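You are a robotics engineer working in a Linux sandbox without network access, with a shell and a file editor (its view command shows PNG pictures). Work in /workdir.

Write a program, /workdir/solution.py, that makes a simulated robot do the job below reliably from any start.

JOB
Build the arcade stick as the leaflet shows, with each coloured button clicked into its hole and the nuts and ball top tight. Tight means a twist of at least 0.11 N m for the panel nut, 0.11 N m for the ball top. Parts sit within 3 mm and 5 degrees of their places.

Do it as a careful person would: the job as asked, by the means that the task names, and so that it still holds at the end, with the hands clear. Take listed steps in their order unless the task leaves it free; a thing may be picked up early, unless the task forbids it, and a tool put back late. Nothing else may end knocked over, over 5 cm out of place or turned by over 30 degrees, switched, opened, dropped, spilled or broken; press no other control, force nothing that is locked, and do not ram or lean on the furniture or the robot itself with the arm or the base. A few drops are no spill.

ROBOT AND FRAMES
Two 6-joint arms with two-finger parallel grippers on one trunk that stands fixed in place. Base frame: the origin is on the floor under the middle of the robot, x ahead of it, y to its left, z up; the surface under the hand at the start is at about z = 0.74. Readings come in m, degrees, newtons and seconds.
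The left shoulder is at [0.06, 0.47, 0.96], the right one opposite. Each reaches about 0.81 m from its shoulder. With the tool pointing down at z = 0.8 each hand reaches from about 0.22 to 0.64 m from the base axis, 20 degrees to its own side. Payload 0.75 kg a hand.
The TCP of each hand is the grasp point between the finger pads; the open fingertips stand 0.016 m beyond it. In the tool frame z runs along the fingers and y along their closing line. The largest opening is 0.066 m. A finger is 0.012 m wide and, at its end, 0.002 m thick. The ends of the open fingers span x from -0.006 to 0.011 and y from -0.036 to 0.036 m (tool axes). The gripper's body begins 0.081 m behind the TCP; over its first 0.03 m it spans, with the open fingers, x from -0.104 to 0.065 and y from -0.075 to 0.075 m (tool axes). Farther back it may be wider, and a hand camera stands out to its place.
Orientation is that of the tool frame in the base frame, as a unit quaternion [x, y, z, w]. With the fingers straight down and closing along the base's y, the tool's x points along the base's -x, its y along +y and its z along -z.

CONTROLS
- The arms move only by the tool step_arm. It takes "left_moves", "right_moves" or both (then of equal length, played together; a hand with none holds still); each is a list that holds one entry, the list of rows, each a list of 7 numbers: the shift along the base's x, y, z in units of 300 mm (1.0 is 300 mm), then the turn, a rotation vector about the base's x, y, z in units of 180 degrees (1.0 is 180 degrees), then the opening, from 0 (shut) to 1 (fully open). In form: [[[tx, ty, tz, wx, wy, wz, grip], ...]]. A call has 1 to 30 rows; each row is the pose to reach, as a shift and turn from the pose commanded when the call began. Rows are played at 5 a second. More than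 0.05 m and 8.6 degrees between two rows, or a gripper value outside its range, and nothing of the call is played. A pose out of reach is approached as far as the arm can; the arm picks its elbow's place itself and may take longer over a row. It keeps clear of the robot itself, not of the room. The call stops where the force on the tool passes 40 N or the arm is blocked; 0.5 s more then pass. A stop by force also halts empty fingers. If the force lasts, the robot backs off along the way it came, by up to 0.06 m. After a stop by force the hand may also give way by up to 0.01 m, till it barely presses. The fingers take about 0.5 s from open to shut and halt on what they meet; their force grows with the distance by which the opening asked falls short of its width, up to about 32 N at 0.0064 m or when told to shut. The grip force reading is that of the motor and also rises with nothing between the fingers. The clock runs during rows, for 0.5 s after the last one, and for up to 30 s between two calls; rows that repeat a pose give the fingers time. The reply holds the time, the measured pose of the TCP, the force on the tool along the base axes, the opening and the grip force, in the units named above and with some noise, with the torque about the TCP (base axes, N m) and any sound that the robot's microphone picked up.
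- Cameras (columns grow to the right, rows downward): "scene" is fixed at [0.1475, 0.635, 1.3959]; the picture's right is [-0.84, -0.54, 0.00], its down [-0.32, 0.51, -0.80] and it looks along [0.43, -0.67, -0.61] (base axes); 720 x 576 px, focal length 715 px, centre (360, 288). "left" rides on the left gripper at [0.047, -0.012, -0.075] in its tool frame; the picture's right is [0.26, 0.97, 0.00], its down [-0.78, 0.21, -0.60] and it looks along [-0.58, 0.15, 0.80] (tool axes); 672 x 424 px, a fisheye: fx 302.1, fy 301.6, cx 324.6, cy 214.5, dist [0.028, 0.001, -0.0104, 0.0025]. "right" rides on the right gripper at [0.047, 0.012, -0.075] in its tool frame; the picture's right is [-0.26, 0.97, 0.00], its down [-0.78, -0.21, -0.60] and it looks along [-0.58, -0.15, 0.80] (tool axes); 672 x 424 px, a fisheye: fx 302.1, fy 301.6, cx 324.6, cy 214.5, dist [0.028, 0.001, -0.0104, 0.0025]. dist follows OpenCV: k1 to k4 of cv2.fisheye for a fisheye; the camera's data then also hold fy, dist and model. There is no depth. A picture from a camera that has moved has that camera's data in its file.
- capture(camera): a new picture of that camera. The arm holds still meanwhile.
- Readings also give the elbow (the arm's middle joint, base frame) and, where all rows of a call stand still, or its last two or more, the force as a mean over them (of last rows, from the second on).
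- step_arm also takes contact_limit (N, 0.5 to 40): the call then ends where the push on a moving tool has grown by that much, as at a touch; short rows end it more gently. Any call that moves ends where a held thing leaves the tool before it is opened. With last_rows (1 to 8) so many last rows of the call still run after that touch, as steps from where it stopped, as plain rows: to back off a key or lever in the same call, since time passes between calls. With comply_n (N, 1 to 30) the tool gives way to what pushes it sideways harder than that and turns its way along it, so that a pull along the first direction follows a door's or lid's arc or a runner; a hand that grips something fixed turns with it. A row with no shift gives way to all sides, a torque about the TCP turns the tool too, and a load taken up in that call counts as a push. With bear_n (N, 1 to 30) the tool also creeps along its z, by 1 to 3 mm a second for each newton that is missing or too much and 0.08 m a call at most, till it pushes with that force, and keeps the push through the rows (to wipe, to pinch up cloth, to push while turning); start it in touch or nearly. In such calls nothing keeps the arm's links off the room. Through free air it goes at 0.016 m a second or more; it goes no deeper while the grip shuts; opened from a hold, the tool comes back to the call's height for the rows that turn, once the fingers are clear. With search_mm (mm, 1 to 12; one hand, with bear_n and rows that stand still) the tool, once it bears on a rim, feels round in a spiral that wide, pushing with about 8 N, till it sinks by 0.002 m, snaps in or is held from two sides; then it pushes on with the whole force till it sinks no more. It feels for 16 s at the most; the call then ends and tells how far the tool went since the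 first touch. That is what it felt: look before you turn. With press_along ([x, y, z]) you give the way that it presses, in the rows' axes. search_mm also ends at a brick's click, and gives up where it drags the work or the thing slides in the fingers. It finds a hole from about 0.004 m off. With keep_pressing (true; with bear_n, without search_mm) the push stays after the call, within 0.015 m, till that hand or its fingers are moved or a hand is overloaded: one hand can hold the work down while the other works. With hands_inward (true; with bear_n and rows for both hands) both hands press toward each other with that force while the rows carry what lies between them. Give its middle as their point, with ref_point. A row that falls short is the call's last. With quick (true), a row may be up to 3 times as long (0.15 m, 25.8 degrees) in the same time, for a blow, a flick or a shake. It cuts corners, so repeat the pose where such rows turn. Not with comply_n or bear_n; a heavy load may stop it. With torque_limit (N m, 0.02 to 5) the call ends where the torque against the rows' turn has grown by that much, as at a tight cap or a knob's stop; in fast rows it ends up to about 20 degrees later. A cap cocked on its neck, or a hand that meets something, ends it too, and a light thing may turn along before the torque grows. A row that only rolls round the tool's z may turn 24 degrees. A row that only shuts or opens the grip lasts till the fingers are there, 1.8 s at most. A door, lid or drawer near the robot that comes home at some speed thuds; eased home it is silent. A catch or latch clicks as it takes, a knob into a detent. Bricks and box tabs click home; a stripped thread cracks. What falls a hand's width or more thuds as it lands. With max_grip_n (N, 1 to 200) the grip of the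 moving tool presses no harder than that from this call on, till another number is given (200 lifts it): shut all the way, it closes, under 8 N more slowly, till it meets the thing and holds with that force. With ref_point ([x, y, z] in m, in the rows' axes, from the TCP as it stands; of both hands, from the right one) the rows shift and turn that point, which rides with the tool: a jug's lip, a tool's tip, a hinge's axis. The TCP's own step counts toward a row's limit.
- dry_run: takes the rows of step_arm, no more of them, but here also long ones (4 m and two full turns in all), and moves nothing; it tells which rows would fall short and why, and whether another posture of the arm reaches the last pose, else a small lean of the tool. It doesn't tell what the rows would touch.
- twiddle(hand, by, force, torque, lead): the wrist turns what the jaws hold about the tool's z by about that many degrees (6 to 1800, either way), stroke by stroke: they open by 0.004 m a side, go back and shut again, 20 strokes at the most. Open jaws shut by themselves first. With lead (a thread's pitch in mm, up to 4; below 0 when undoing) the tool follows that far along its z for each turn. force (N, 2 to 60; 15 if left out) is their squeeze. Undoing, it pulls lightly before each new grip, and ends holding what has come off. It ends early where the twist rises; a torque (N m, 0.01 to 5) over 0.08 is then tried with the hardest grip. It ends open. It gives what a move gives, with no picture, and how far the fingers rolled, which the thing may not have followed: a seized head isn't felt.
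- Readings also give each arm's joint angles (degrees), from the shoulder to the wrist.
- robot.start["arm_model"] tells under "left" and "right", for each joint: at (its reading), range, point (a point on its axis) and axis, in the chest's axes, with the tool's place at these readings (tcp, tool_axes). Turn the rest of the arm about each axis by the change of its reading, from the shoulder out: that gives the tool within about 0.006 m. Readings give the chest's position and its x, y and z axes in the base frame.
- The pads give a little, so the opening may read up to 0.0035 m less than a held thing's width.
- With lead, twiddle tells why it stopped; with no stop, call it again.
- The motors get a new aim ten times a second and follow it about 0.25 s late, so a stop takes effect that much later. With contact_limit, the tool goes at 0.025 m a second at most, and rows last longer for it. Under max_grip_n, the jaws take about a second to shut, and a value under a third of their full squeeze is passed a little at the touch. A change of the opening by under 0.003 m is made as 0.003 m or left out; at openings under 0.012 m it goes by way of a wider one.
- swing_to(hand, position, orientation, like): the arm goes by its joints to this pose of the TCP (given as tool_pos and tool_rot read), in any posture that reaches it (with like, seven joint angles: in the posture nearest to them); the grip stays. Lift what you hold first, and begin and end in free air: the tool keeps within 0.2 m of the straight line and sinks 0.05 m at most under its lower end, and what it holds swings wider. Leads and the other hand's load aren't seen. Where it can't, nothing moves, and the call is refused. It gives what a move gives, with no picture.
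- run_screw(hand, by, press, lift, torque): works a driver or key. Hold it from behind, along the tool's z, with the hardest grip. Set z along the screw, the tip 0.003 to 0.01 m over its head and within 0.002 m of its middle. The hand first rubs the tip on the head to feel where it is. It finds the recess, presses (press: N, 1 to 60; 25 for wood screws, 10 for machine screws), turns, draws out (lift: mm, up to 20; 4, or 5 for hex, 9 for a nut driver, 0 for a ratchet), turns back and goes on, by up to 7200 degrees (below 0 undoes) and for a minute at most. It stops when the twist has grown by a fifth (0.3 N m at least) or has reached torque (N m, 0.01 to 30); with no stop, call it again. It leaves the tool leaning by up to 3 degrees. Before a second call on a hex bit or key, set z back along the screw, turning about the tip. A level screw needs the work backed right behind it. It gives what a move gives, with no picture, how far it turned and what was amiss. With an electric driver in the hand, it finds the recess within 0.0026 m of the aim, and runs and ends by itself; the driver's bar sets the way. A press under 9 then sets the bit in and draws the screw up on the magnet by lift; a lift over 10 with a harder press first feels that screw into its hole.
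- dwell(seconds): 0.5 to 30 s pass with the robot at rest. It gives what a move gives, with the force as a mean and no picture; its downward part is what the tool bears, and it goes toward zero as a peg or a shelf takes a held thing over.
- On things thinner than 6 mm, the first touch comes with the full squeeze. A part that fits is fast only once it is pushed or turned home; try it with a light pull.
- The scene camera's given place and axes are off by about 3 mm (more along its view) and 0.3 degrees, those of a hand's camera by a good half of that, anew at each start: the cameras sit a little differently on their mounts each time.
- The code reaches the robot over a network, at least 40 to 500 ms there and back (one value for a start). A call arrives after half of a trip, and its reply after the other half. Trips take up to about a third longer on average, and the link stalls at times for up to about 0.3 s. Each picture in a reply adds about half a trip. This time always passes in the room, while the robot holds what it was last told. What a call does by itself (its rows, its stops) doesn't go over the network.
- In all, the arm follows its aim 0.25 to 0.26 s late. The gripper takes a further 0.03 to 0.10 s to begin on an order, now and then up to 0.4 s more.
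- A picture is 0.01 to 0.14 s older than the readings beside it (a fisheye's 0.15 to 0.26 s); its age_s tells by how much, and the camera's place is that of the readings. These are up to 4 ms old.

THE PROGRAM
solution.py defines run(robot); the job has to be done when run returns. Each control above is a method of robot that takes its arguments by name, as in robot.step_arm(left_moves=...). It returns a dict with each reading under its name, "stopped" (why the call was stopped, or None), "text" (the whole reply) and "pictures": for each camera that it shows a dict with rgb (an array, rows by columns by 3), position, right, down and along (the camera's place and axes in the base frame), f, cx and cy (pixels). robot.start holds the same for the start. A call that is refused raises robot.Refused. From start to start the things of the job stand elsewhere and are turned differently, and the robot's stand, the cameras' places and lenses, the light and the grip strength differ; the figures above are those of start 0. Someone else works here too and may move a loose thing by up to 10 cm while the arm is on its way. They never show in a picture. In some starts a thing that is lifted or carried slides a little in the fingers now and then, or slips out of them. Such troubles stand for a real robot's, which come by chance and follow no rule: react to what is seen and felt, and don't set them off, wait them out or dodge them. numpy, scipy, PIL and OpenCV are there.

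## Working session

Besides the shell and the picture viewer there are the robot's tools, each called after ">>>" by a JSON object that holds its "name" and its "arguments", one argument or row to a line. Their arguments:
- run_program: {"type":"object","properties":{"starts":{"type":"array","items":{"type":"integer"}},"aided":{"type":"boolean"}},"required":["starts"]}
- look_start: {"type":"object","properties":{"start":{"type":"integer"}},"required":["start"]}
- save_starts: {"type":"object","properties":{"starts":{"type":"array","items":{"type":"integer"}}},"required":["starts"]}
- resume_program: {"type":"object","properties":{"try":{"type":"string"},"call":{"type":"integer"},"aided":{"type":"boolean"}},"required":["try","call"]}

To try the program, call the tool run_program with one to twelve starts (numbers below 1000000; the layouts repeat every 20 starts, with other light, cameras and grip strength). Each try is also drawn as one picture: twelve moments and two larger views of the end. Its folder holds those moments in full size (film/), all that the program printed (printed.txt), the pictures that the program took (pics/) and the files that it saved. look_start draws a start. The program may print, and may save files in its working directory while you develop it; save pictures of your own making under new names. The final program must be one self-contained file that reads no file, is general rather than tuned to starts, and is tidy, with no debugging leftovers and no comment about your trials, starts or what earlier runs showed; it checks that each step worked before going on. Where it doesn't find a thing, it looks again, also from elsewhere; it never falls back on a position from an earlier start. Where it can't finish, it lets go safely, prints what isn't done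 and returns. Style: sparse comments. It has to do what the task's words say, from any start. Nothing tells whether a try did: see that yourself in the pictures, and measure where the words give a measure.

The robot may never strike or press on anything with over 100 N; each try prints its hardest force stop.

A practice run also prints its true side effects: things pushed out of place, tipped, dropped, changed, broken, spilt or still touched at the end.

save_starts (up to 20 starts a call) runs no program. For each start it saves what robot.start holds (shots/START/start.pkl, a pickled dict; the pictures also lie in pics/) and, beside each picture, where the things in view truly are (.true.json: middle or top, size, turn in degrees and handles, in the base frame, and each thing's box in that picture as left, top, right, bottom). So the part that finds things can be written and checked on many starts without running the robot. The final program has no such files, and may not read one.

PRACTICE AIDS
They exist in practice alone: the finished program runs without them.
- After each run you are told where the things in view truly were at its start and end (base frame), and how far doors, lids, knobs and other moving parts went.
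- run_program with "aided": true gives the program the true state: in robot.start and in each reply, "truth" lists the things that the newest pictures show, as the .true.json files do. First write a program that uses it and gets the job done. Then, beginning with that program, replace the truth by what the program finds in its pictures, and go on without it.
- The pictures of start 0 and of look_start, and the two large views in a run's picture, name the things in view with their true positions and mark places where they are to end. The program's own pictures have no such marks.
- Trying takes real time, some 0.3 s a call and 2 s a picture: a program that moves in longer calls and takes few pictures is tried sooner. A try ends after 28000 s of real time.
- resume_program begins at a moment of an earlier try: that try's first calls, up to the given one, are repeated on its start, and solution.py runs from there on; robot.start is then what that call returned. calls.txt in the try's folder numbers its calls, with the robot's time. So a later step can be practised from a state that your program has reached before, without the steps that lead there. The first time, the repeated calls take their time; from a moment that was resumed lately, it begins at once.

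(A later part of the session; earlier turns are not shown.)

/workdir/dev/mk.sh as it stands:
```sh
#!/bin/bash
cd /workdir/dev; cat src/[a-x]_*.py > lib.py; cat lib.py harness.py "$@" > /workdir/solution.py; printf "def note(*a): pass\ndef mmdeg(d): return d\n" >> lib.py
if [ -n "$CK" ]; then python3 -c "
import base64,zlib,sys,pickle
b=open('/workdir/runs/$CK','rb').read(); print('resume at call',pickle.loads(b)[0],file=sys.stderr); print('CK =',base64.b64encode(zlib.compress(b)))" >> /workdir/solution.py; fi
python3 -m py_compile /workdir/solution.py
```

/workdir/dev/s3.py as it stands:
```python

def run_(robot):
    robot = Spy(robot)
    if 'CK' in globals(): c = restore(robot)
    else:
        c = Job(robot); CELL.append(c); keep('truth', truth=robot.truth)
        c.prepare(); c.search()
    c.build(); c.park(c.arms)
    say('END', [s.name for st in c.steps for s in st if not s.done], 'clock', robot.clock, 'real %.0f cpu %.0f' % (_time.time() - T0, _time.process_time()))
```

```bash
cd /workdir/dev; cat src/f_cell.py src/h_run.py; cat src/e_find.py
```

```text
SMALL = ('button', 'nut', 'sleeve', 'washer', 'ball')
LANDMARKS = ('panel', 'nut', 'button', 'sleeve')
NEEDED = collections.Counter(['joystick', 'board', 'panel', 'sleeve', 'washer', 'ball'] + ['nut'] * 4 + [f'{c} button' for c in COLOURS])
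NESTS = {'board': (-150, 90, 760), 'panel': (-35, 238, 763.5), 'washer': (-167, -165, 760)}
# Where the hands look for parts: the hand's side, a place in the kit, and the hand's lean and twist.
STATIONS = [(-1, -60, 230, 15, 0), (-1, -220, 90, 10, 0), (-1, -220, -10, 10, 0), (-1, -170, -80, 35, 0),
            (1, -200, 40, 30, 0), (1, -220, -30, 0, 0), (1, -150, -120, 25, -45), (1, -190, -170, 0, 0), (1, -80, -120, 0, 0),
            (1, -80, -250, 0, 0), (1, -140, -230, 30, 50), (1, -190, -320, 0, 0), (1, -140, -370, 25, -30), (1, -80, -380, 0, 0),
            (1, -40, -350, 25, 30), (1, 50, -370, 0, 0), (1, 40, -230, 0, 0), (1, 10, -280, 30, -40)]
OUTSKIRTS = [(1, x, -490, lean, 0) for x in (-190, -50, 90) for lean in (0, 25)] + [(s, x, -60 * s, 0, 0) for s in (1, -1) for x in (-30, 60)] + \
            [(-1, x, y, lean, 0) for x, y in ((-200, 200), (-170, 330), (-20, 330), (40, 200)) for lean in (0, 25)]


class Cell:
    """The two arms, and what is known of the things before them."""

    def __init__(self, robot):
        self.robot = robot
        self.arms = self.left, self.right = Arm(robot, 'left'), Arm(robot, 'right')
        self.case, self.bench = Thing('case', case_shape(), frame()), Thing('bench', bench_shape(), frame())
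        self.room, self.tray = Thing('room', room_shape(), frame()), Thing('tray', tray_shape(), frame())
        self.body = Thing('body', body_shape(), frame(robot.start['chest position']))
        self.parts, self.barred, self.scene, self.lost_at = [], [], None, None

    def place(self, x, y, z):
        """A point given in mm of the kit."""
        return apply(self.bench.pose, np.array([x, y, z]) * MM)

    def obstacles(self, but=None):
        return [self.case, self.bench, self.room, self.body] + [part for part in self.parts if part is not but]

    @staticmethod
    def home(arm):
        """Beside the bench, and out of the scene camera's way."""
        way = (10 if arm.name == 'right' else 60) * DEG
        return frame(arm.shoulder + 0.3 * level(way), tool_turn(way, 0))

    def lowest(self, arm, T):
        points = hand_points(arm.width, arm.side)[0]
        if arm.held:
            points = np.vstack([points, apply(arm.grasp, arm.held.shape.skin)])
        return apply(T, points)[:, 2].min()

    def travel(self, arm, T, width=None):
        """Goes to T over everything on the bench, with the other arm out of the way."""
        arm.reaches(T)
        self.park([other for other in self.arms if other is not arm])
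        self.fly(arm, T, width)

    def park(self, arms):
        for arm in arms:
            if norm(arm.at - self.home(arm)[:3, 3]) > 0.04:
                self.fly(arm, self.home(arm))

    def fly(self, arm, T, width=None):
        tops = [apply(p.pose, p.shape.skin)[:, 2].max() for p in self.parts if p is not arm.held]
        clear, start = max([0.84] + tops) + 0.022, arm.pose
        for extra in (0, 0.02, 0.05, 0.08):
            up, over = (arm.within_reach(shifted(P, max(0, clear + extra - self.lowest(arm, P)) * EZ)) for P in (start, T))
            arc = arm.arc(over, up)
            poses = [moved(*arm.error(q)) for q in arc]
            if min(self.lowest(arm, P) for P in poses) > clear - 0.004 and clearance(arm, poses, OPEN, [self.room, self.body]) > 0:
                break
        arm.follow(arm.line(up, 0.12), rest=False)
        if arm.adrift or norm(arm.at - up[:3, 3]) > 0.015:
            arm.take_over(arm.aim)
        arm.follow(arc + arm.line(T, 0.1, over), width)

    def marks(self, at):
        """The things by which a camera near this place finds its pose. A case that has been pushed counts alone."""
        near = self.left.creep and norm((at - self.case.at)[:2]) < 0.15
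        return [self.case] + [p for p in self.parts if p.fitted and p.kind in LANDMARKS] + [self.bench] * (not near)

    def look(self, arm, free=True, pushed=False):
        """Takes a picture and finds from the kit in it where the hand truly is; the arm learns from it if it hangs free.

        Just after the hand has pushed on the case, a big miss is taken as a slide of the case."""
        view, marks = arm.view(), self.marks(arm.at)
        cov = 2 * arm.doubt() + spread(1.5, 0.35) + pushed * spread((3, 3, 0), (0, 0, 1))
        fit = align([view], marks, cov, [self.body] + [p for p in self.parts if p not in marks], arm.at, 6)
        view.sure = bool(fit and fit.share > 0.47 and fit.matched > 35)
        view.maps.clear()
        note('look', arm, view, fit)
        if view.sure and not free:
            view.pose = inv(moved(np.eye(4), fit.d, fit.pivot)) @ view.pose
        elif view.sure and pushed and norm(fit.d[:2]) > 1.2 * MM:
            self.shift_stick(fit.d, fit.pivot)
        elif view.sure:
            arm.learn(inv(moved(np.eye(4), fit.unbiased, fit.pivot)) @ view.tool,
                      np.linalg.inv(0.4 * fit.info + np.linalg.inv(spread(30, 10))))
            arm.read(arm.reply)
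            view.tool, view.pose = arm.pose, arm.pose @ arm.mount
        return view

    def glance(self, arm, target, distance, lean, roll, twist):
        """A view of the target in a list, which is empty if the hand cannot look there."""
        T = viewpoint(arm, target, distance, lean, roll, twist, self.obstacles())
        if T is not None:
            with contextlib.suppress(Trouble):
                self.travel(arm, T, OPEN)
                return [self.look(arm)]
        return []

    def inspect(self, target, distance):
        """Views of the target from several sides."""
        arm = min(self.arms, key=lambda a: norm(a.shoulder - target) - 0.05 * (norm(a.at - target) < 0.2))
        return sum((self.glance(arm, target, distance, *angles) for angles in ((30, 0, -45), (0, 180, 0), (30, 0, 45))), [])

    def shift_stick(self, d, pivot):
        """Notes that the case has slid, with all that is in it or on it."""
        aboard = [p for p in self.parts if (np.abs(apply(inv(self.case.pose), p.at)[:2]) < (0.078, 0.118)).all()]
        for thing in {self.case, *aboard} - {arm.held for arm in self.arms}:
            thing.pose = moved(thing.pose, d * PLANAR, pivot)
        for arm in self.arms:
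            arm.creep += 1
        note('slid', mmdeg(d * PLANAR), mmdeg(gap(self.case.pose, self.bench.pose)))

    def spot_case(self, view):
        """The case's pose in the scene's picture, sought first where it was; None if it does not show clearly."""
        stick = [t.put(inv(self.case.pose) @ t.pose) for t in [self.case] + [p for p in self.parts if p.fitted]]
        pose, loose = self.case.pose, [p for p in self.parts if not p.fitted]
        for k in range(4):
            if k == 2:
                pose = locate(view, stick, self.case.at + grid((-0.06, 0.06), (-0.06, 0.06), [0]))
            fit = pose is not None and align([view], [t.put(pose @ t.pose) for t in stick], spread((5, 5, 0.2), (0.05, 0.05, 2.5)),
                                             loose, apply(pose, RIM * EZ))
            note('scene', view, fit)
            if fit:
                pose = moved(pose, fit.d * PLANAR, fit.pivot)
                if fit.share > 0.45:
                    return pose
        return None

    def overview(self):
        """The scene camera's view, in a list. The first one finds the camera by the kit; later ones find the case if it was pushed."""
        self.park(self.arms)
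        view = scene_view(self.robot.capture(camera='scene')['pictures']['scene'])
        if self.scene is None:
            fit = align([view], [self.case, self.bench], spread(5, 0.3), self.parts, self.place(0, 0, 770))
            if not fit or fit.share < 0.3:
                return []
            self.scene = inv(moved(np.eye(4), fit.d, fit.pivot)) @ view.pose
        view.pose = self.scene
        pose = self.spot_case(view)
        if pose is not None and norm(gap(pose, self.case.pose) * (1, 1, 0, 0, 0, 0.12)) > 1.5 * MM:
            for arm in self.arms:
                arm.unlearn()
            self.shift_stick(gap(pose, self.case.pose), self.case.at)
        return [view]

    def prepare(self):
        """Finds the kit, and teaches each arm where its camera sits and how far off its readings are."""
        kit, centres = [self.case, self.bench], grid((0.42, 0.58), (-0.16, 0, 0.16), [0])
        pose = locate(scene_view(self.robot.start['pictures']['scene']), kit, centres)
        for arm in self.arms:
            arm.take_over(self.home(arm))
        if pose is None:
            pose = locate(scene_view(self.robot.capture(camera='scene')['pictures']['scene']), kit, centres)
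        if pose is None:
            raise Trouble('the case is not in sight')
        self.case.pose = self.bench.pose = self.room.pose = self.tray.pose = pose
        for arm in self.arms:
            self.travel(arm, viewpoint(arm, self.place(-90, -160 * arm.side, 750), 0.24, 10, 0, 0, self.obstacles()))
            shots = []
            for width in (0.025, 0.06):
                arm.jaws(width)
                shots.append((arm.picture(), arm.width))
            note('mount', arm.find_mount(shots).share)
            for y, *angles in ((-50, 0.24, 10, 0, 0), (-30, 0.19, 30, 150, 0), (-110, 0.2, 0, -70, 0), (0, 0.2, 35, 0, 0), (-90, 0.19, 0, 60, 0)):
                self.glance(arm, self.place(0, y * arm.side, 790), *angles)

    def refit(self, part, views, cov, least=0.3):
        """Corrects the part's pose from the pictures; False if it is not seen there."""
        fit = align(views, [part], cov, self.obstacles(part), part.middle)
        note('refit', part, views, fit)
        if not fit or fit.share < least:
            return False
        part.pose = moved(part.pose, fit.d, fit.pivot)
        return True

    def forget(self, part):
        self.parts.remove(part)
        self.lost_at = part.middle

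    def lacks(self, name):
        return sum(part.name == name for part in self.parts) < NEEDED[name]

    def missing(self, kinds=SHAPES):
        return [kind for kind in kinds if any(name.endswith(kind) and self.lacks(name) for name in NEEDED)]

    def accept(self, part, least, checked=False):
        if not part or not self.lacks(part.name) or any(norm(part.middle - place) < 0.01 for place in self.barred):
            return False
        plain = part.kind == 'ball' or part.kind in ('sleeve', 'nut') and part.tilt > 45 * DEG
        covered = part.kind != 'washer' and any(p.hides(part.middle[None], part.middle + EZ, 0) for p in self.parts)
        if part.share < least + 0.07 * plain or covered or any(overlap(part, p) for p in self.parts):
            return False
        if part.tilt < 5 * DEG:
            part.pose = moved(part.pose, np.r_[0, 0, 0, np.cross(part.axis, EZ)], part.middle)
        part.fitted, part.checked = False, checked
        self.parts.append(part)
        note('found', part)
        return True

    def clumps(self, views, tried=()):
        """Places where something unknown shows, the clearest first."""
        xs, ys = np.arange(-300, 170, 3), np.arange(-560, 420, 3)
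        area = apply(self.bench.pose, grid(xs, ys, [0]) * MM).reshape(len(xs), len(ys), 3)
        for place in blobs(views, self.obstacles() + [self.tray], area):
            if min(t.distance(place[None])[0] for t in self.obstacles()) > 0 and all(norm(place - p) > 8 * MM for p in tried):
                yield place

    def identify(self, views):
        """Adds the missing parts that stand plainly in the views, then takes a close look at what else shows."""
        for part in [p for p in self.parts if not p.fitted]:
            shown = best_views(views, part.middle, part.size, self.obstacles(part))
            again = polish(part, shown, self.obstacles(part), spread(2, 2))
            if len(shown) > 2 and (not again or again.share < 0.3):
                self.forget(part)
                note('gone', part)
        for kind in self.missing(NESTS):
            part = Thing(kind, SHAPES[kind], frame(self.place(*NESTS[kind]), self.bench.pose[:3, :3]))
            self.accept(polish(part, best_views(views, part.middle, part.size, self.obstacles()), self.obstacles(), spread(2, 1)), 0.4)
        doubtful = self.gather(views)
        for group in (('panel',), ('board',), ('joystick',), SMALL):
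            places, tried = itertools.islice(self.clumps(views), 10 * bool(self.missing(group))), []
            guesses = [recognise(self.missing(group), place, views, self.obstacles(), group is SMALL) for place in places]
            for guess in sorted(filter(None, guesses + doubtful * (group is SMALL)), key=lambda p: -p.share):
                new = all(t.distance(guess.middle[None])[0] > 0 for t in self.obstacles() + tried)
                if new and len(tried) < 6 and self.missing(group) and (self.lacks(guess.name) or guess.tilt > 20 * DEG):
                    tried.append(guess)
                    views = views + self.inspect(guess.middle, 0.17 if group is SMALL else 0.21)
                    if self.accept(recognise(self.missing(group), guess.middle, views, self.obstacles(), True), 0.42, True):
                        self.gather(views)

    def gather(self, views):
        """Adds the small parts that stand upright, each of which makes its neighbours show better; returns the near misses."""
        tried, doubtful = [], []
        for _ in range(3):
            for place in itertools.islice(self.clumps(views, tried), 20 * bool(self.missing(SMALL))):
                tried.append(place)
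                guess = recognise(self.missing(SMALL), place, views, self.obstacles(), False)
                if guess and not self.accept(guess, 0.53) and guess.share > 0.35:
                    doubtful.append(guess)
        return doubtful

    def search(self, name=None, near=None):
        """Looks for the named part, first around a place, or for all parts; then farther and farther afield."""
        nearest = STATIONS + OUTSKIRTS
        if near is not None:
            nearest = sorted(nearest, key=lambda s: norm(self.place(*s[1:3], 760) - near))[:6]
        views = []
        for stations in [sorted(nearest)] * (near is not None) + [STATIONS, OUTSKIRTS]:
            for side, x, y, lean, twist in stations:
                views += self.glance(self.arms[side > 0], self.place(x, y, 760), 0.24, lean, 0, twist)
            self.identify(views + self.overview())
            if not (self.lacks(name) if name else self.missing()):
                return


def run(robot):
    job = Job(robot)
    try:
        job.prepare()
        job.search()
        job.build()
    except (Trouble, robot.Refused) as trouble:
        print(trouble)
    for arm in job.arms:
        with contextlib.suppress(Trouble):
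            job.park([arm])
    left = [slot.name for slot in job.slots if not slot.done]
    print('Not done: ' + ', '.join(left) if left else 'The arcade stick is built.')


TINTS = {'button': ('red', 'yellow', 'blue', 'white'), 'ball': ('red',), 'nut': ('white', 'black'), 'sleeve': ('black',)}
TILTS = {'button': range(0, 181, 18), 'nut': range(0, 181, 18), 'sleeve': (0, 30, 60, 75, 90), 'washer': (0, 14, 28, 42), 'ball': (0,),
         'joystick': (0, 15, 32, 70, 95, 120), 'board': (0, 15), 'panel': (0, 8)}


def grid(*axes):
    return np.stack(np.meshgrid(*axes, indexing='ij'), -1).reshape(-1, len(axes))


def scene_view(picture):
    return View(picture, frame(picture['position'], np.transpose([picture['right'], picture['down'], picture['along']])))


def locate(view, things, centres):
    """The pose on the table, near one of the centres, that lays the things on the scene's picture; None if they do not show."""
    offsets = grid(*[np.arange(-0.08, 0.08, 0.005)] * 2, [0])
    found = []
    for centre, yaw in itertools.product(centres, np.arange(-30, 31, 3) * DEG):
        pose = frame(centre, rot(EZ * yaw))
        score = scan([view], [t.put(pose @ t.pose) for t in things], offsets, 3, 150)[0]
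        found.append((score.max(), shifted(pose, offsets[score.argmax()])))
    pose = max(found, key=lambda f: f[0])[1]
    fit = align([view], [t.put(pose @ t.pose) for t in things], spread((5, 5, 3), (0.3, 0.3, 2)), pivot=pose[:3, 3] + MAT * EZ)
    if not fit or fit.share < 0.25:
        return None
    pose = moved(pose, fit.d, fit.pivot)
    return frame(apply(pose, MAT * EZ) * (1, 1, 0), rot(EZ * heading(pose[:3, 0])))


def ground(P, things):
    """The height of the highest level block under each point."""
    z = np.full(len(P), TABLE)
    for thing in things:
        Q = apply(inv(thing.pose), P)[:, :2]
        drums = [((x - r, y - r), (x + r, y + r, top)) for x, y, r, _, top in thing.shape.drums]
        for low, high in thing.shape.boxes + drums if thing.axis[2] > 0.99 else ():
            z = np.maximum(z, ((Q > low[:2]) & (Q < high[:2])).all(1) * (high[2] + thing.at[2]))
    return z


def resting(thing, things):
    """The thing, raised or lowered till it rests on the others."""
    P = apply(thing.pose, thing.shape.skin)
    return thing.put(shifted(thing.pose, (ground(P, things) - P[:, 2]).max() * EZ))


def blobs(views, known, P):
    """The places on the grid P where the views agree on a clump of edges that the known things do not explain."""
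    shape, P = P.shape[:2], P.reshape(-1, 3).copy()
    P[:, 2] = ground(P, [t for t in known if t.kind in ('case', 'bench', 'panel')]) + 0.012
    total, count = np.zeros((2, len(P)))
    for view in views:
        size, way = view.edge_field()
        for u, v in np.round(view.project(seen_edges(view, [t for t in known if len(t.shape.P) or t.shape.balls])[0])).astype(int):
            size[max(v - 3, 0):v + 4, max(u - 3, 0):u + 4] = 0
        plain, c, s = (cv2.GaussianBlur(size * k, (0, 0), 9) for k in (1, np.cos(way), np.sin(way)))
        uv = view.project(P)
        seen = view.shows(uv) & (norm(P - view.eye, axis=1) < view.focal[0] / 700)
        total += seen * np.log(view.sample(plain - np.hypot(c, s), uv.reshape(*shape, 2)).ravel() + 0.01)
        count += seen
    value = ndimage.gaussian_filter((np.exp(total / np.maximum(count, 1)) * (count > 1)).reshape(shape), 1.5)
    peaks = np.nonzero(((value == ndimage.maximum_filter(value, 5)) & (value > 0.04)).ravel())[0]
    return P[peaks[np.argsort(-value.ravel()[peaks])]]


def best_views(views, place, size, known, count=4):
    """The views that show the place best, from different sides."""
    P = place + size * grid((-0.4, 0, 0.4), (-0.4, 0, 0.4), (0, 0.4))
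    worth = []
    for view in views:
        seen = view.shows(view.project(P))
        for thing in known:
            seen &= ~thing.hides(P, view.eye, -2 * MM) | (thing.distance(P) < 0)
        worth.append(seen.mean() ** 2 / max(norm(place - view.eye) * 300 / view.focal[0], 0.15) ** 1.5)
    worth, chosen = np.array(worth), []
    while len(chosen) < count and worth.max(initial=0) > 1.0:
        chosen.append(views[worth.argmax()])
        worth *= [1 - np.exp(-(angle(v.eye - place, chosen[-1].eye - place) / (20 * DEG)) ** 2) * (0.7 + 0.3 * (v is chosen[-1])) for v in views]
    return chosen


def turns(kind, tilts):
    """Orientations of a part, spread evenly over these tilts in degrees."""
    spins = {'joystick': range(0, 180, 15), 'board': range(0, 360, 12), 'panel': range(0, 360, 4)}.get(kind, (0,))
    return [rot(level(way) * tilt * DEG) @ rot(EZ * spin * DEG) for tilt in tilts for spin in spins
            for way in np.linspace(0, 2 * np.pi, max(1, round(20 * np.sin(tilt * DEG))), endpoint=False)]


def tint(P, views, known):
    """The name of the colour that the pictures show at these points."""
    pixels = []
    for view in views:
        uv = view.project(P)
        seen = view.shows(uv)
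        for thing in known:
            seen &= ~thing.hides(P, view.eye, MM)
        white = np.percentile(view.rgb[::8, ::8][view.free[::8, ::8]], 80, axis=0)
        pixels.append(view.sample(view.rgb, uv[None])[0][seen] / white)
    r, g, b = np.vstack(pixels).T
    shares = {'red': r > 1.6 * np.maximum(g, b) + 0.05, 'yellow': (g > 1.5 * b + 0.05) & (r > 0.8 * g) & (r < 1.6 * g), 'blue': b > 1.5 * r + 0.08}
    shares = {name: mask.sum() / (len(r) + 1) for name, mask in shares.items()}
    name = max(shares, key=shares.get)
    return name if shares[name] > 0.35 else 'black' if (r + g + b < 0.9).sum() > 0.6 * len(r) else 'white'


def polish(part, views, known, cov):
    """A copy of the part, fitted to the pictures and with its colour; None if it cannot be what they show."""
    near = [t for t in known if t.kind != 'room' and t.distance(part.middle[None])[0] < part.size + 0.05]
    for reaches in ((5, 4, 3), (3, 2, 2)) if part.size < 0.05 else ((9, 7, 5), (5, 4, 3), (3, 2, 2)):
        sets = [seen_edges(view, [part], near) for view in views]
        shown = [(view, edges) for view, edges in zip(views, sets) if len(edges[0]) > 5]
        if not shown:
            return None
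        fit = Fit(*zip(*shown), part.middle, cov, np.zeros(6), reaches, slack=1.5)
        part = part.put(moved(part.pose, fit.d, fit.pivot))
    part.merit, part.share = fit.matched - 0.35 * fit.count, fit.matched / (fit.count + 10)
    if part.kind in TINTS:
        part.colour = tint(part.middle + 0.7 * (apply(part.pose, part.shape.skin) - part.middle), views, near)
    return part if part.colour in TINTS.get(part.kind, [None]) else None


def hunt(kind, place, views, known, tilts):
    """The part of this kind that fits the pictures best near the place, or None."""
    part = Thing(kind, SHAPES[kind], frame())
    small = part.size < 0.05
    step, reach = (3 * MM, 5) if small else (6 * MM, round(0.4 * part.size / (6 * MM)))
    side = step * np.arange(-reach, reach + 1)
    offsets = grid(side, side, (-0.01, -0.005, 0, 0.005) if small else (-0.007, 0.002))
    floor = [t for t in known if t.kind in ('case', 'bench', 'panel') or (kind, t.kind) == ('washer', 'sleeve')]
    found = []
    for R in turns(kind, tilts):
        guess = resting(part.put(frame(place - R @ part.middle, R)), floor)
        score, weight = scan(views, [guess], offsets, 2 if small else 4, 40 if small else 60)
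        found.append((score.max() / np.sqrt(weight + 1), guess.put(shifted(guess.pose, offsets[score.argmax()]))))
    found = sorted(found, key=lambda f: -f[0])[:8]
    fits = [polish(guess, views, known, spread(0.7 * step / MM, (6, 6, 5) if max(tilts) else (3, 3, 5))) for _, guess in found]
    return max(filter(None, fits), key=lambda p: p.merit, default=None)


def recognise(kinds, place, views, known, tumbled):
    """The part, of one of these kinds, that explains best what the views show at the place; None if none does."""
    views = kinds and best_views(views, place, Thing(None, SHAPES[kinds[0]], frame()).size, known)
    if len(views) < 2:
        return None
    colour = tint(place + grid(*[(-0.005, 0, 0.005)] * 3), views, [])
    if colour in ('red', 'yellow') or colour == 'blue' and place[2] < RIM:
        kinds = [kind for kind in kinds if colour in TINTS.get(kind, [colour])]
    fits = [hunt(kind, place, views, known, TILTS[kind] if tumbled else (0,)) for kind in kinds]
    note('blob', place, colour, fits)
    return max(filter(None, fits), key=lambda p: p.merit, default=None)


def overlap(a, b):
    return min(a.distance(apply(b.pose, b.shape.skin)).min(), b.distance(apply(a.pose, a.shape.skin)).min(), a.distance(b.middle[None])[0]) < -3 * MM
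```

```bash
cd /workdir/dev; cat src/b_arm.py; cat harness.py; cat f.sh
```

```text
FINGER = np.array([(16, -1.5, 8.3, 0, 2.1), (-15, -13, 15.5, 3, 15.5), (-30, -18.5, 22.5, 4.6, 21),
                   (-42, -25.5, 32.5, 5, 24), (-58, -23.5, 29.5, 5, 25), (-78, -20.5, 25.5, 5, 25)]) * MM
MOUNT = frame((0.047, 0.012, -0.075), rot(EZ * 14.85 * DEG) @ rot(EY * -36.63 * DEG) @ rot(EZ * 90 * DEG))
LIMITS = np.array([(-100, 150), (-90, 67.5), (24, 160), (-160, 160), (12, 121), (-171, 171)]) * DEG
OPEN = 0.066


def finger_corners(width, side):
    return np.array([[(x, side * (y + width / 2), z) for x in (x0, x1) for y in (y0, y1)] for z, x0, x1, y0, y1 in FINGER])


def finger_shape(width):
    shape, w = Shape(), width / MM / 2
    for s in (1, -1):
        shape.line((5.25, s * w, 16), (-0.15, s * w, 16), 2.0)
        shape.line((8.65, s * (w + 2.9), 14.1), (14.55, s * (w + 15.5), -15))
        shape.line((-2.05, s * (w + 0.15), 14.2), (-18.05, s * (w + 4.6), -30))
    return shape


def tool_turn(way, lean, roll=0.0):
    """Tool axes for fingers that lean from straight down toward the heading; with no roll the camera is under them."""
    return rot(EZ * way) @ rot(EY * (np.pi - lean)) @ rot(EZ * roll)


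class Arm:
    """One arm: its kinematics, what pictures have taught about its errors, and moves that allow for its friction."""

    PRIOR = np.r_[np.array([1.0, 1.0, 1.0, 2.5, 2.5, 2.5]) * DEG, 7 * MM, 7 * MM, 4 * MM, [0.4 * DEG] * 2, [1 * MM] * 3, [0.2 * DEG] * 3]
    LOCAL = spread(0.6, 0.15)
    # What one push on the case may add to the variance of its place, and so to that of every pose found from it.
    CREEP = spread((0.7, 0.7, 0), (0, 0, 0.15))
    # A moving joint trails its aim by the sag, and by the band against its way.
    SAG = np.array([0, -1.3, -0.35, 0, -0.15, 0]) * DEG
    BAND = np.array([0.17, 0.92, 0.36, 0.1, 0.12, 0.13]) * DEG
    TRIM = np.repeat([7 * MM, 1.5 * DEG], 3)
    EXTRA = np.array([0.05, 0.6, 0.15, 0.2, 0.2, 0.2]) * DEG

    def __init__(self, robot, name):
        self.robot, self.name = robot, name
        self.side = 1 if name == 'right' else -1
        self.signs = np.array([self.side, 1, 1, self.side, 1, self.side])
        model = robot.start['arm_model'][name]
        shoulder, elbow, wrist = (np.array(model['point'][k]) for k in (1, 3, 5))
        self.shoulder = shoulder + np.round(robot.start['chest position'], 3)
        self.links = norm(elbow - shoulder), norm(wrist - elbow), norm(model['tcp'] - wrist)
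        out = level(self.side * model['at'][0] * DEG)
        self.crook = np.arctan2((elbow - shoulder) @ out, (elbow - shoulder)[2]) - model['at'][1] * DEG
        mirror = np.diag([1.0, self.side, 1, 1])
        self.mount = mirror @ MOUNT @ np.diag([self.side, 1.0, 1, 1])
        self.offsets, self.seen, self.creep, self.shunned = np.zeros(6), [], 0.0, []
        self.solve()
        self.sag, self.band = self.SAG.copy(), self.BAND.copy()
        self.opening, self.held, self.grip, self.grasp, self.heard = OPEN, None, None, None, ''
        self.trim, self.trims, self.trimmed_at = np.zeros(6), 0, np.zeros(6)
        self.read(robot.start)
        self.aim, self.adrift = self.forward(self.q)[0], False

    def forward(self, q):
        """Tool pose and Jacobian."""
        yaw = rot(EZ * q[0])
        fore = yaw @ rot(EY * (q[1] + q[2]))
        elbow = self.shoulder + self.links[0] * yaw @ (np.sin(q[1] + self.crook), 0, np.cos(q[1] + self.crook))
        wrist = elbow + self.links[1] * fore[:, 2]
        hand = fore @ rot(EZ * q[3]) @ rot(EY * q[4])
        tcp = wrist + self.links[2] * hand[:, 2]
        axes = np.array([EZ, yaw[:, 1], yaw[:, 1], fore[:, 2], hand[:, 1], hand[:, 2]])
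        places = np.array([self.shoulder, self.shoulder, elbow, wrist, wrist, wrist])
        return frame(tcp, hand @ rot(EZ * q[5])), np.vstack([np.cross(axes, tcp - places).T, axes.T])

    def inverse(self, T):
        a, b, c = self.links
        w = T[:3, 3] - c * T[:3, 2] - self.shoulder
        d = min(norm(w), a + b - 1e-5)
        upper = angle(w, EZ) - np.arccos(np.clip((a * a + d * d - b * b) / (2 * a * d), -1, 1))
        fore = upper + np.pi - np.arccos(np.clip((a * a + b * b - d * d) / (2 * a * b), -1, 1))
        R = (rot(EZ * heading(w)) @ rot(EY * fore)).T @ T[:3, :3]
        return np.array([heading(w), upper - self.crook, fore - upper + self.crook, np.arctan2(R[1, 2], R[0, 2]),
                         np.arccos(np.clip(R[2, 2], -1, 1)), np.arctan2(R[2, 1], -R[2, 0])])

    def room(self, T):
        """How far the joints stay from their limits."""
        q = self.inverse(shifted(T, -self.theta[6:9])) - self.offsets
        return np.minimum(q - LIMITS[:, 0], LIMITS[:, 1] - q).min()

    def reaches(self, T):
        if self.room(T) < -3 * DEG:
            raise Trouble(f'the {self.name} hand does not reach that far')

    def basis(self, q):
        """The modelled pose, and how each of the arm's unknown errors would move it."""
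        T, J = self.forward(q + self.offsets)
        tips = [np.r_[np.cross(e, T[:3, 3] - self.shoulder), e] for e in (EX, EY)]
        return T, np.c_[J, np.eye(6)[:, :3], np.transpose(tips), np.kron(np.eye(2), T[:3, :3])]

    def nearness(self, q):
        return np.array([np.exp(-0.5 * (norm(q - s[0]) / 0.3) ** 2) for s in self.seen])

    def solve(self):
        """Gaussian regression of the tool poses seen in pictures on the joint readings."""
        n = len(self.seen)
        self.theta, self.alpha, self.creeps = np.zeros(len(self.PRIOR)), np.zeros((n, 6)), np.array([s[3] for s in self.seen])
        for _ in range(2 if n else 0):
            poses, F = zip(*[self.basis(q) for q, *_ in self.seen])
            self.F = np.vstack(F)
            mean = np.r_[-self.offsets, self.theta[6:] * 0]
            y = np.concatenate([gap(s[1], T) for s, T in zip(self.seen, poses)]) - self.F @ mean
            K = (self.F * self.PRIOR ** 2) @ self.F.T + np.kron([self.nearness(s[0]) for s in self.seen], self.LOCAL)
            K += np.kron(np.minimum.outer(self.creeps, self.creeps), self.CREEP)
            for i, s in enumerate(self.seen):
                K[6 * i:6 * i + 6, 6 * i:6 * i + 6] += s[2] + spread(0.15, 0.03) * min(n - i, 6)
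            self.gain = np.linalg.inv(K)
            self.alpha = (self.gain @ y).reshape(n, 6)
            self.theta = mean + self.PRIOR ** 2 * (self.F.T @ self.alpha.ravel())
            self.offsets = self.offsets + self.theta[:6]
            self.theta[:6] = 0

    def learn(self, pose, cov):
        self.seen = [s for s in self.seen if norm(s[0] - self.q) > 0.03 or np.trace(s[2]) < 0.3 * np.trace(cov)]
        self.seen.append((self.q.copy(), pose, cov, self.creep))
        if len(self.seen) > 60:
            self.seen.pop(int(np.argmax([self.nearness(s[0]).sum() for s in self.seen[:-12]])))
        self.solve()
        odd = [a @ np.linalg.solve(self.gain[6 * i:6 * i + 6, 6 * i:6 * i + 6], a) for i, a in enumerate(self.alpha)]
        if len(odd) > 4 and max(odd[:-1]) > max(30, odd[-1]):
            note('odd', np.argmax(odd[:-1]), max(odd[:-1]))
            self.seen.pop(int(np.argmax(odd[:-1])))
            self.solve()

    def unlearn(self):
        """Drops what was learnt since the case was first pushed."""
        self.seen, self.creep = [s for s in self.seen if not s[3]], 0.0
        self.solve()

    def error(self, q):
        T, F = self.basis(q)
        return T, F @ self.theta + self.LOCAL @ (self.nearness(q) @ self.alpha) + self.CREEP @ (self.creeps @ self.alpha)

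    def doubt(self):
        F = self.basis(self.q)[1]
        cov = (F * self.PRIOR ** 2) @ F.T + self.LOCAL + self.creep * self.CREEP
        if self.seen:
            k = (F * self.PRIOR ** 2) @ self.F.T + np.kron(self.nearness(self.q), self.LOCAL) + np.kron(self.creeps, self.CREEP)
            cov = cov - k @ self.gain @ k.T
        return cov + spread(0.4, 0.1)

    @property
    def pose(self):
        return moved(*self.error(self.q))

    @property
    def at(self):
        return self.pose[:3, 3]

    @property
    def holding(self):
        return self.held and self.width > 3 * MM and 'left the tool' not in self.reply['text']

    def joints(self, T):
        """The readings at which the tool truly stands at T."""
        q = self.inverse(T) - self.offsets
        for _ in range(2):
            q = self.inverse(moved(T, -self.error(q)[1])) - self.offsets
        return q

    def read(self, reply):
        self.reply = reply
        name = self.name
        q = np.delete(reply[name + '_joint angles'], 2) * self.signs * DEG
        told = frame(reply[name + '_tool_pos'], Rotation.from_quat(reply[name + '_tool_rot']).as_matrix())
        T, J = self.forward(q)
        weight = np.linalg.inv(spread(0.05, 0.05))
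        self.q = q + np.linalg.solve(J.T @ weight @ J + np.eye(6) / (0.035 * DEG) ** 2, J.T @ weight @ gap(told, T))
        self.width = reply[name + '_gripper_width']
        self.force = np.array(reply.get(name + '_mean force', reply[name + '_wrist_force']))
        self.torque = np.array(reply[name + '_ft_torque'])
        if self.held:
            self.held.pose = self.pose @ self.grasp

    def send(self, aims, width=None, **options):
        """Plays the commanded poses, adding rows where a step is too long."""
        rows, last = [], self.aim
        self.opening = self.opening if width is None else width
        for T in aims:
            d = gap(T, last)
            n = int(max(norm(d[:3]) / 0.047, norm(d[3:]) / (8.3 * DEG))) + 1
            rows += [moved(last, d * k / n) for k in range(1, n + 1)]
            last = T
        while rows:
            part, rows = rows[:30], rows[30:]
            moves = [[*(gap(T, self.aim) / np.repeat([0.3, np.pi], 3)).tolist(), float(np.clip(self.opening / OPEN, 0, 1))] for T in part]
            try:
                reply = self.robot.step_arm(**{self.name + '_moves': [moves]}, **options)
            except self.robot.Refused as refusal:
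                raise Trouble(f'the {self.name} hand may not go there: {refusal}') from None
            self.aim = part[-1]
            self.read(reply)
            self.heard += reply.get('heard') or ''
            self.adrift |= norm(self.force) > 33
            if reply['stopped'] or 'out of reach' in reply['text']:
                self.aim, self.adrift = self.drive(self.q, 0), True
                if reply['stopped'] and 'torque_limit' in options:
                    return
                self.shunned.append(self.inverse(aims[-1]))
                raise Trouble(f"the {self.name} hand did not get through: {reply['stopped'] or 'out of reach'}")

    def drive(self, q, way):
        """The command that brings the joints to q when they come the given ways."""
        return self.forward(q + (self.sag + self.band * way) * self.burden(q))[0]

    def burden(self, q):
        """The shoulder's sag and band grow with the lever of the arm's weight."""
        lever = 0.53 * np.sin(q[1] + self.crook) + 0.32 * np.sin(q[1] + q[2]) + 0.15 * np.sin(q[1] + q[2] + q[4] * np.cos(q[3]))
        return np.array([1, (0.1 + lever) / 0.9, 1, 1, 1, 1])

    def follow(self, path, width=None, rest=True, free=True, wait=False, **options):
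        """Leads the joints along a path at the edge of their friction bands; at rest they are left in the middle."""
        aims, way = [self.aim] * 2 * wait, np.zeros(6)
        for q, last in zip(path, [self.q] + list(path)):
            way = np.clip(way + (q - last) / (0.02 * DEG), -1, 1)
            aims.append(self.drive(q, way))
        far = np.abs(path[-1] - self.q) > 1.5 * DEG
        self.send(aims + aims[-1:] * 2 + [self.drive(path[-1], 0)] * rest, width, **options)
        if free:
            miss = far * np.clip(path[-1] - self.q, -0.5 * DEG, 0.5 * DEG)
            self.sag += 0.15 * miss
            self.band = np.maximum(self.band + 0.1 * miss * way, 0.5 * self.BAND)

    def settle(self, T, within=0.4 * MM, points=((0, 0, 0),), tries=5):
        """Comes down to T again and again along one short way, trimmed by the misses, till the points on the tool are there."""
        self.reaches(T)
        q = self.joints(T)
        lead = 5 * MM * EZ + 1.5 * MM * level(q[0] + np.pi / 2)
        way = np.sign(q - self.joints(shifted(T, lead)))
        if norm(q - self.trimmed_at) > 0.08:
            self.trim, self.trims = np.zeros(6), 0
        self.trimmed_at = q
        for k in range(tries):
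            aim = moved(self.drive(q, way), self.trim)
            back = self.forward(self.inverse(shifted(aim, lead)) - way * (2 * self.band * self.burden(q) + self.EXTRA))[0]
            self.send([back, back] + [shifted(aim, lead * s) for s in (1, 0.6, 0.25, 0, 0)])
            miss, off = gap(T, self.pose), apply(T, points) - apply(self.pose, points)
            note('settle', k, mmdeg(miss), off.mean(0) * 1e3)
            if norm(miss[:3]) > 12 * MM:
                break
            self.trims += 1
            self.trim = np.clip(self.trim + miss * max(0.3, 1 / self.trims), -self.TRIM, self.TRIM)
            if norm(off[:, :2], axis=1).max() < within and abs(miss[2]) < 1.5 * MM and norm(miss[3:]) < 1 * DEG:
                return True
        return False

    def nudged(self, d, pivot=None):
        """The command that moves the tool by d from where the last one took it, its joints going on the ways they came."""
        return self.forward(self.inverse(self.aim) + self.joints(moved(self.pose, d, pivot)) - self.joints(self.pose))[0]

    def sink(self, z, give=3 * MM, step=4 * MM):
        """Lowers a settled tool to the height z, or till it lags by `give`; tells how far above z it stays."""
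        lag = 0
        while self.at[2] - z > 0.5 * MM and lag < give:
            before = self.at[2]
            drop = np.clip(before - z, MM, step)
            self.send([self.nudged(np.r_[-drop * s * EZ, 0, 0, 0]) for s in (0.5, 1, 1)])
            lag = 0.85 * lag + drop - (before - self.at[2])
            note('sink', self.at * 1e3, 'lag %.1f' % (lag * 1e3), self.force)
        return self.at[2] - z

    def line(self, T, speed, start=None):
        start = self.pose if start is None else start
        d = gap(T, start)
        n = int(max(norm(d[:3]) / speed / 0.2, norm(d[3:]) / (6 * DEG))) + 1
        ease = [k / n for k in range(1, n)] + ([1 - 0.3 / n] if n > 1 else []) + [1]
        return [self.joints(moved(start, d * s)) for s in ease]

    def move(self, T, speed=0.1, **options):
        self.follow(self.line(T, speed), **options)

    def arc(self, T, start):
        """A path by the joints; for free air."""
        start = self.joints(start)
        d = self.joints(T) - start
        n = int(max(np.abs(d * (2.5, 2.5, 1.5, 1, 1, 1)).max() / (7 * DEG), 1)) + 1
        return [start + d * (0.5 * s + 0.25 - 0.25 * np.cos(np.pi * s)) for s in np.arange(1, n + 1) / n]

    def within_reach(self, T):
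        """T, drawn toward the shoulder as far as the elbow needs."""
        wrist = T[:3, 3] - self.links[2] * T[:3, 2] - self.shoulder
        return shifted(T, -unit(wrist * (1, 1, 0)) * max(0, norm(wrist) - 0.588) * 1.05)

    def jaws(self, width, force=None, rows=2):
        self.send([self.aim] * rows, width, **({'max_grip_n': force} if force else {}))

    def take_over(self, T):
        """An absolute move, after which the commanded pose is known exactly."""
        like = np.insert(self.inverse(T) * self.signs / DEG, 2, 0).tolist()
        self.adrift = False
        with contextlib.suppress(self.robot.Refused):
            self.read(self.robot.swing_to(hand=self.name, position=T[:3, 3].tolist(),
                                          orientation=Rotation.from_matrix(T[:3, :3]).as_quat().tolist(), like=like))
            self.aim = T

    def picture(self):
        return self.robot.capture(camera=self.name)['pictures'][self.name]

    def view(self):
        view = View(self.picture(), self.pose @ self.mount)
        view.tool, view.width = self.pose, self.width
        mask = np.zeros(view.free.shape, np.uint8)
        for side in (1, -1):
            corners = apply(view.tool, finger_corners(self.width, side))
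            for V in np.concatenate([corners[:-1], corners[1:]], 1):
                between = V[:, None, None] + (V[:, None] - V[:, None, None]) * np.linspace(0, 1, 4)[:, None]
                cv2.fillConvexPoly(mask, cv2.convexHull(np.round(view.project(between.reshape(-1, 3))).astype(np.int32)), 1)
        view.free &= cv2.dilate(mask, np.ones((7, 7), np.uint8)) == 0
        return view

    def find_mount(self, shots):
        """Fits the camera's place on the hand to the fingertips in (picture, opening) shots."""
        views = [View(picture, self.mount) for picture, _ in shots]
        sets = [finger_shape(width).edges(EZ) for _, width in shots]
        pivot, cov = self.mount[:3, 3], spread(2.0, 0.15)
        starts, step = guesses(views, sets, pivot, cov, 4)
        fit = max((Fit(views, sets, pivot, cov, d, (6, 4, 3, 2, 2)) for d in starts), key=lambda f: f.merit)
        if fit.share > 0.4:
            self.mount = inv(moved(np.eye(4), fit.d, pivot)) @ self.mount
        return fit


import pickle as _pickle, sys as _sys, time as _time
LOG = []
_out = open('out.txt', 'w')
np.set_printoptions(precision=2, suppress=True, linewidth=220)
def say(*a):
    print(len(Spy.calls), *a, file=_out); _out.flush()
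def keep(tag, **kw):
    kw = {k: (dict(rgb=v.rgb, pose=v.pose.copy(), focal=v.focal, centre=v.centre, dist=v.dist, free=np.packbits(v.free), tool=getattr(v, 'tool', None), width=getattr(v, 'width', None)) if isinstance(v, View) else copy.deepcopy(v)) for k, v in kw.items()}
    _pickle.dump((tag, len(Spy.calls), kw), _log); _log.flush()
_log = open('log.pkl', 'wb')
def mmdeg(d): return np.r_[d[:3] * 1e3, d[3:] / DEG]
class Spy:
    calls = []
    def __init__(s, robot): s.robot = robot; s.start = robot.start; s.Refused = robot.Refused; s.truth = robot.start.get('truth'); s.clock = 0
    def __getattr__(s, name):
        def call(**kw):
            r = getattr(s.robot, name)(**kw); Spy.calls.append(name)
            if r.get('truth'): s.truth = r['truth']
            s.clock = r.get('clock', s.clock)
            extra = [l for l in r['text'].split('\n') if (l.split(':')[0] not in r or 'heard' in l) and 'joints allow' not in l]
            if name != 'capture' and (extra or r['stopped']): say('   >>', name, r['stopped'], extra)
            keep('call', name=name, kw=kw, reply={k: v for k, v in r.items() if k != 'pictures'})
            return r
        return call
#!/bin/bash
# f.sh run start from to [pattern to drop]
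awk -v a=${3:-0} -v b=${4:-99999} '$1>=a && $1<=b' /workdir/runs/$(printf %03d $1)_start$2/out.txt | grep -vE "${5:-blob|found}" | sed -E 's/ sd \[[^]]*\]//; s/ +/ /g; s/\[ /[/g; s/ \]/]/g' | cut -c1-${W:-170}
```

```bash
cd /workdir/dev; CK=044_start141/ck_1468.pkl ./mk.sh common.py s3.py; ls /workdir/runs/044_start141/ | grep ck | tail -8
```

```text
ck_2958.pkl
ck_327.pkl
ck_455.pkl
ck_577.pkl
ck_726.pkl
ck_875.pkl
ck_921.pkl
ck_974.pklresume at call 1468
```

>>> {"name": "resume_program", "arguments": {
  "try": "044_start141",
  "call": 1468
}}

```text
start 141: the program ran to its end; ended at 4754 s after 247 calls; force stops 0; side effects: none; picture: runs/045_start141/film.png
truly, at the start (base frame, m): encoder board middle [0.4, 0.08, 0.766], turned -90.0 degrees; joystick unit middle [0.369, -0.037, 0.794], turned 10.0 degrees; top panel middle [0.515, 0.228, 0.765], turned 0.0 degrees; shaft sleeve middle [0.407, -0.323, 0.768], turned -37.0 degrees; dust washer middle [0.383, -0.175, 0.761], turned -90.0 degrees; panel nut middle [0.428, -0.168, 0.756], turned 21.0 degrees; panel nut middle [0.559, -0.377, 0.746], turned -47.0 degrees; panel nut middle [0.405, -0.39, 0.746], turned -38.0 degrees; panel nut middle [0.433, -0.216, 0.756], turned 8.0 degrees; blue arcade button middle [0.61, -0.357, 0.755], turned 94.0 degrees; red arcade button middle [0.461, -0.297, 0.765], turned -62.0 degrees; yellow arcade button middle [0.495, -0.379, 0.755], turned 1.0 degrees; white arcade button middle [0.613, -0.246, 0.765], turned -90.0 degrees; white arcade button middle [0.509, -0.192, 0.765], turned -90.0 degrees; yellow arcade button middle [0.561, -0.192, 0.765], turned -90.0 degrees; blue arcade button middle [0.613, -0.192, 0.765], turned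 -90.0 degrees
truly, at the end (base frame, m): top panel middle [0.518, 0.009, 0.801], turned -90.0 degrees; shaft sleeve middle [0.519, 0.08, 0.82], turned 90.0 degrees; dust washer middle [0.52, 0.08, 0.804], turned -67.0 degrees; panel nut middle [0.454, -0.095, 0.809], turned 44.0 degrees; panel nut middle [0.453, 0.113, 0.809], turned 41.0 degrees; panel nut middle [0.581, 0.114, 0.809], turned 47.0 degrees; panel nut middle [0.582, -0.094, 0.809], turned -39.0 degrees; blue arcade button middle [0.513, -0.047, 0.795], turned 123.0 degrees; red arcade button middle [0.507, -0.083, 0.795], turned -40.0 degrees; yellow arcade button middle [0.512, -0.011, 0.795], turned -33.0 degrees; white arcade button middle [0.5, 0.023, 0.795], turned -70.0 degrees; white arcade button middle [0.545, -0.083, 0.795], turned -82.0 degrees; yellow arcade button middle [0.551, -0.047, 0.795], turned -101.0 degrees; blue arcade button middle [0.538, 0.023, 0.795], turned -38.0 degrees; red arcade button middle [0.55, -0.011, 0.795], turned -12.0 degrees; ball top middle [0.519, 0.079, 0.855], turned -39.0 degrees
```

```bash
cd /workdir/dev; W=150 ./f.sh 45 141 0 99999 'settle|sink|stroke|look|truth' | head -70
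```

```text
1469 SLOT washer [2. 70.] clock 3972.2 real 2165 cpu 2 mem 94
1480 blob [-27. 89. 824.] black was:0.65/49/t45
1480 blob [-27. 89. 803.] slot was:0.08/-43/t1 was:0.16/-32/t2 was:0.13/-51/t3 was:0.65/49/t45
1480 sits [0.2 0.42 32.62 28.79 34.22 0.87]
1490 refit sleeve [-0.26 1.17 -0.06 0.01 0.12 -0.] n 56 sh 0.63 -> [-27.71 90. 801.94]
1490 shaft [1.44 71.04]
1490 STAGE washer [-26.4 89. 836.2] t45 s0.65 left lean 55 -> washer [-167. -165. 760.8] t0 s0.65
1493 refit washer [-0.55 -0.07 0.12 -0.99 -1.59 -0.25] n 52 sh 0.67 -> [-27.4 89.3 835.72]
1500 at pick err [-0.38 1.11 -1.01 0.02 -0.03 0.18] -0.0010059046766763835
1501 shut width 37.1 of 38.0 16.4
1503 refit washer [1.95 -1.65 2.3 3.26 3.15 -0.91] n 61 sh 0.80 -> [-26.58 88.04 860.17]
1506 refit washer [0. -0. 0.01 -0.04 0.04 0.02] n 61 sh 0.79 -> [-171.42 -164.99 783.11]
1514 refit washer [-0.06 0.28 0.04 -0.17 -0.04 0.] n 78 sh 0.78 -> [-167.06 -164.73 760.04]
1514 PLAN washer [-167.1 -164.7 760.8] t0 s0.65 right cost 1.83 lean 45
1521 refit washer [0.2 -1.14 0.47 0.07 0.05 -0.] n 83 sh 0.83 -> [-166.86 -165.87 760.51]
1526 at pick err [-1.08 -1.6 0.47 -0.14 0.16 -0.18] 0.0004693574015258717
1527 shut width 36.8 of 38.0 16.6
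1529 refit washer [-1.91 -0.18 1.26 -0.49 0.85 2.46] n 65 sh 0.84 -> [-165.71 -165.04 783.05]
1532 refit washer [0.2 0.24 -0.29 -0.16 -0.35 0.15] n 65 sh 0.82 -> [-27.7 89.63 850.73]
1536 refit washer [0.14 0.08 -0.06 0.22 -0.3 0.01] n 65 sh 0.85 -> [-27.53 90.21 848.15]
1536 seat 0 off 0.23 [0.09 0.21 45.15 0.33 -0.4 -0.21]
1548 refit washer [-0.13 -0.24 0.45 -0.05 -0.05 -0.] n 61 sh 0.90 -> [-27.75 89.76 803.45]
1548 sits [-0.13 -0.24 0.45 -0. -0.07 -85.]
1548 SLOT ball [1.44 71.04] clock 4166.3 real 2264 cpu 10 mem 184
1561 refit sleeve [0.17 -0.22 -0.13 -0.01 0.09 -0.] n 106 sh 0.58 -> [-27.57 89.78 801.81]
1561 shaft [1.65 70.83]
1561 PLAN ball [-153. -265.8 765.7] t0 s0.63 right cost 2.08 lean 45
1561 STAGE ball [-153. -265.8 765.7] t0 s0.63 right lean 5 -> ball [-170. -20. 765.2] t0 s0.63
1567 refit ball [0.23 0.69 -1.01 -0. 0. -0.] n 63 sh 0.80 -> [-152.74 -265.07 749.18]
1574 at pick err [1.47 -0.56 -0.68 -0.01 -0.15 -0.02] -0.0006799469196937524
1575 shut width 33.6 of 35.0 12.5
1577 refit ball [0.81 -1.46 2.02 -0. 0. -0.] n 63 sh 0.95 -> [-148.63 -264.57 775.62]
1580 refit ball [0.04 0.01 -0.02 0. -0. -0.] n 64 sh 0.94 -> [-169.86 -18.65 765.]
1588 refit ball [0.07 0.5 -0.33 -0. 0. -0.02] n 67 sh 0.73 -> [-169.93 -19.5 749.37]
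1588 PLAN ball [-169.9 -19.5 764.9] t0 s0.63 left cost 0.37 lean 20
1594 refit ball [0.73 -1.51 -0.97 -0. -0. -0.] n 64 sh 0.89 -> [-169.2 -21. 748.4]
1602 at pick err [-0.6 0.18 -0.68 -0.03 -0.2 -0.02] -0.0006807980454150986
1603 shut width 33.6 of 35.0 12.8
1605 refit ball [-1.77 1.95 3.46 -2.81 0.18 -2.24] n 61 sh 0.91 -> [-169.91 -20.32 777.62]
1608 refit ball [1.06 -0.17 -1.32 0. 0. -0.] n 59 sh 0.82 -> [-26.31 90.48 858.04]
1617 refit ball [0.22 0.03 -0.15 -0. -0. 0.] n 59 sh 0.83 -> [-27.66 90.74 849.43]
1617 seat 0 off 0.99 [-0.24 0.96 10.63 0.33 0.28 -0.13]
1625 seat 0 off 2.33 [0.67 -2.23 12.04 -0.07 0.03 -0.06]
1632 seat 0 off 0.32 [-0.18 0.27 12.92 0.1 0.14 0.14]
1637 rests [2.02 -1.52 4.89 -0.24 -0.57 0.31]
1638 turned 16 [-0.96 -0.88 0.43 -0.01 -0.11 0.19] [4.8 -4.3 2.3]
1639 pull [-0.57 0.88 1.34] [0.5 -0.9 -5.8]
1640 pull [-1.57 0.88 3.35] [0.2 0.4 -7.3]
1644 slid [-2.05 1.09 -0. -0. 0. 0.94] [-30.83 20.17 0. 0. 0. 0.16]
1644 refit ball [-0.06 -0.24 -0.19 -0. 0. -0.] n 69 sh 0.67 -> [-29.53 90.62 844.11]
1644 sits [-0.06 -0.24 5.31 -0. 0. 45.]
1644 sweep left 27 15.000000000000018
1688 >> step_arm stopped in row 5 (left hand): the torque grew by the amount asked; the commanded pose is now the measured one []
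1691 sweep left 27 15.000000000000018
1698 >> step_arm stopped in row 5 (left hand): the torque grew by the amount asked; the commanded pose is now the measured one []
1712 refit ball [0.07 0.28 0.01 -0. 0. 0.] n 165 sh 0.63 -> [-29.41 91.14 838.92]
1712 sits [0.07 0.28 0.12 -0. 0. 0.]
1715 END [] clock 4754.2 real 2657 cpu 25
```

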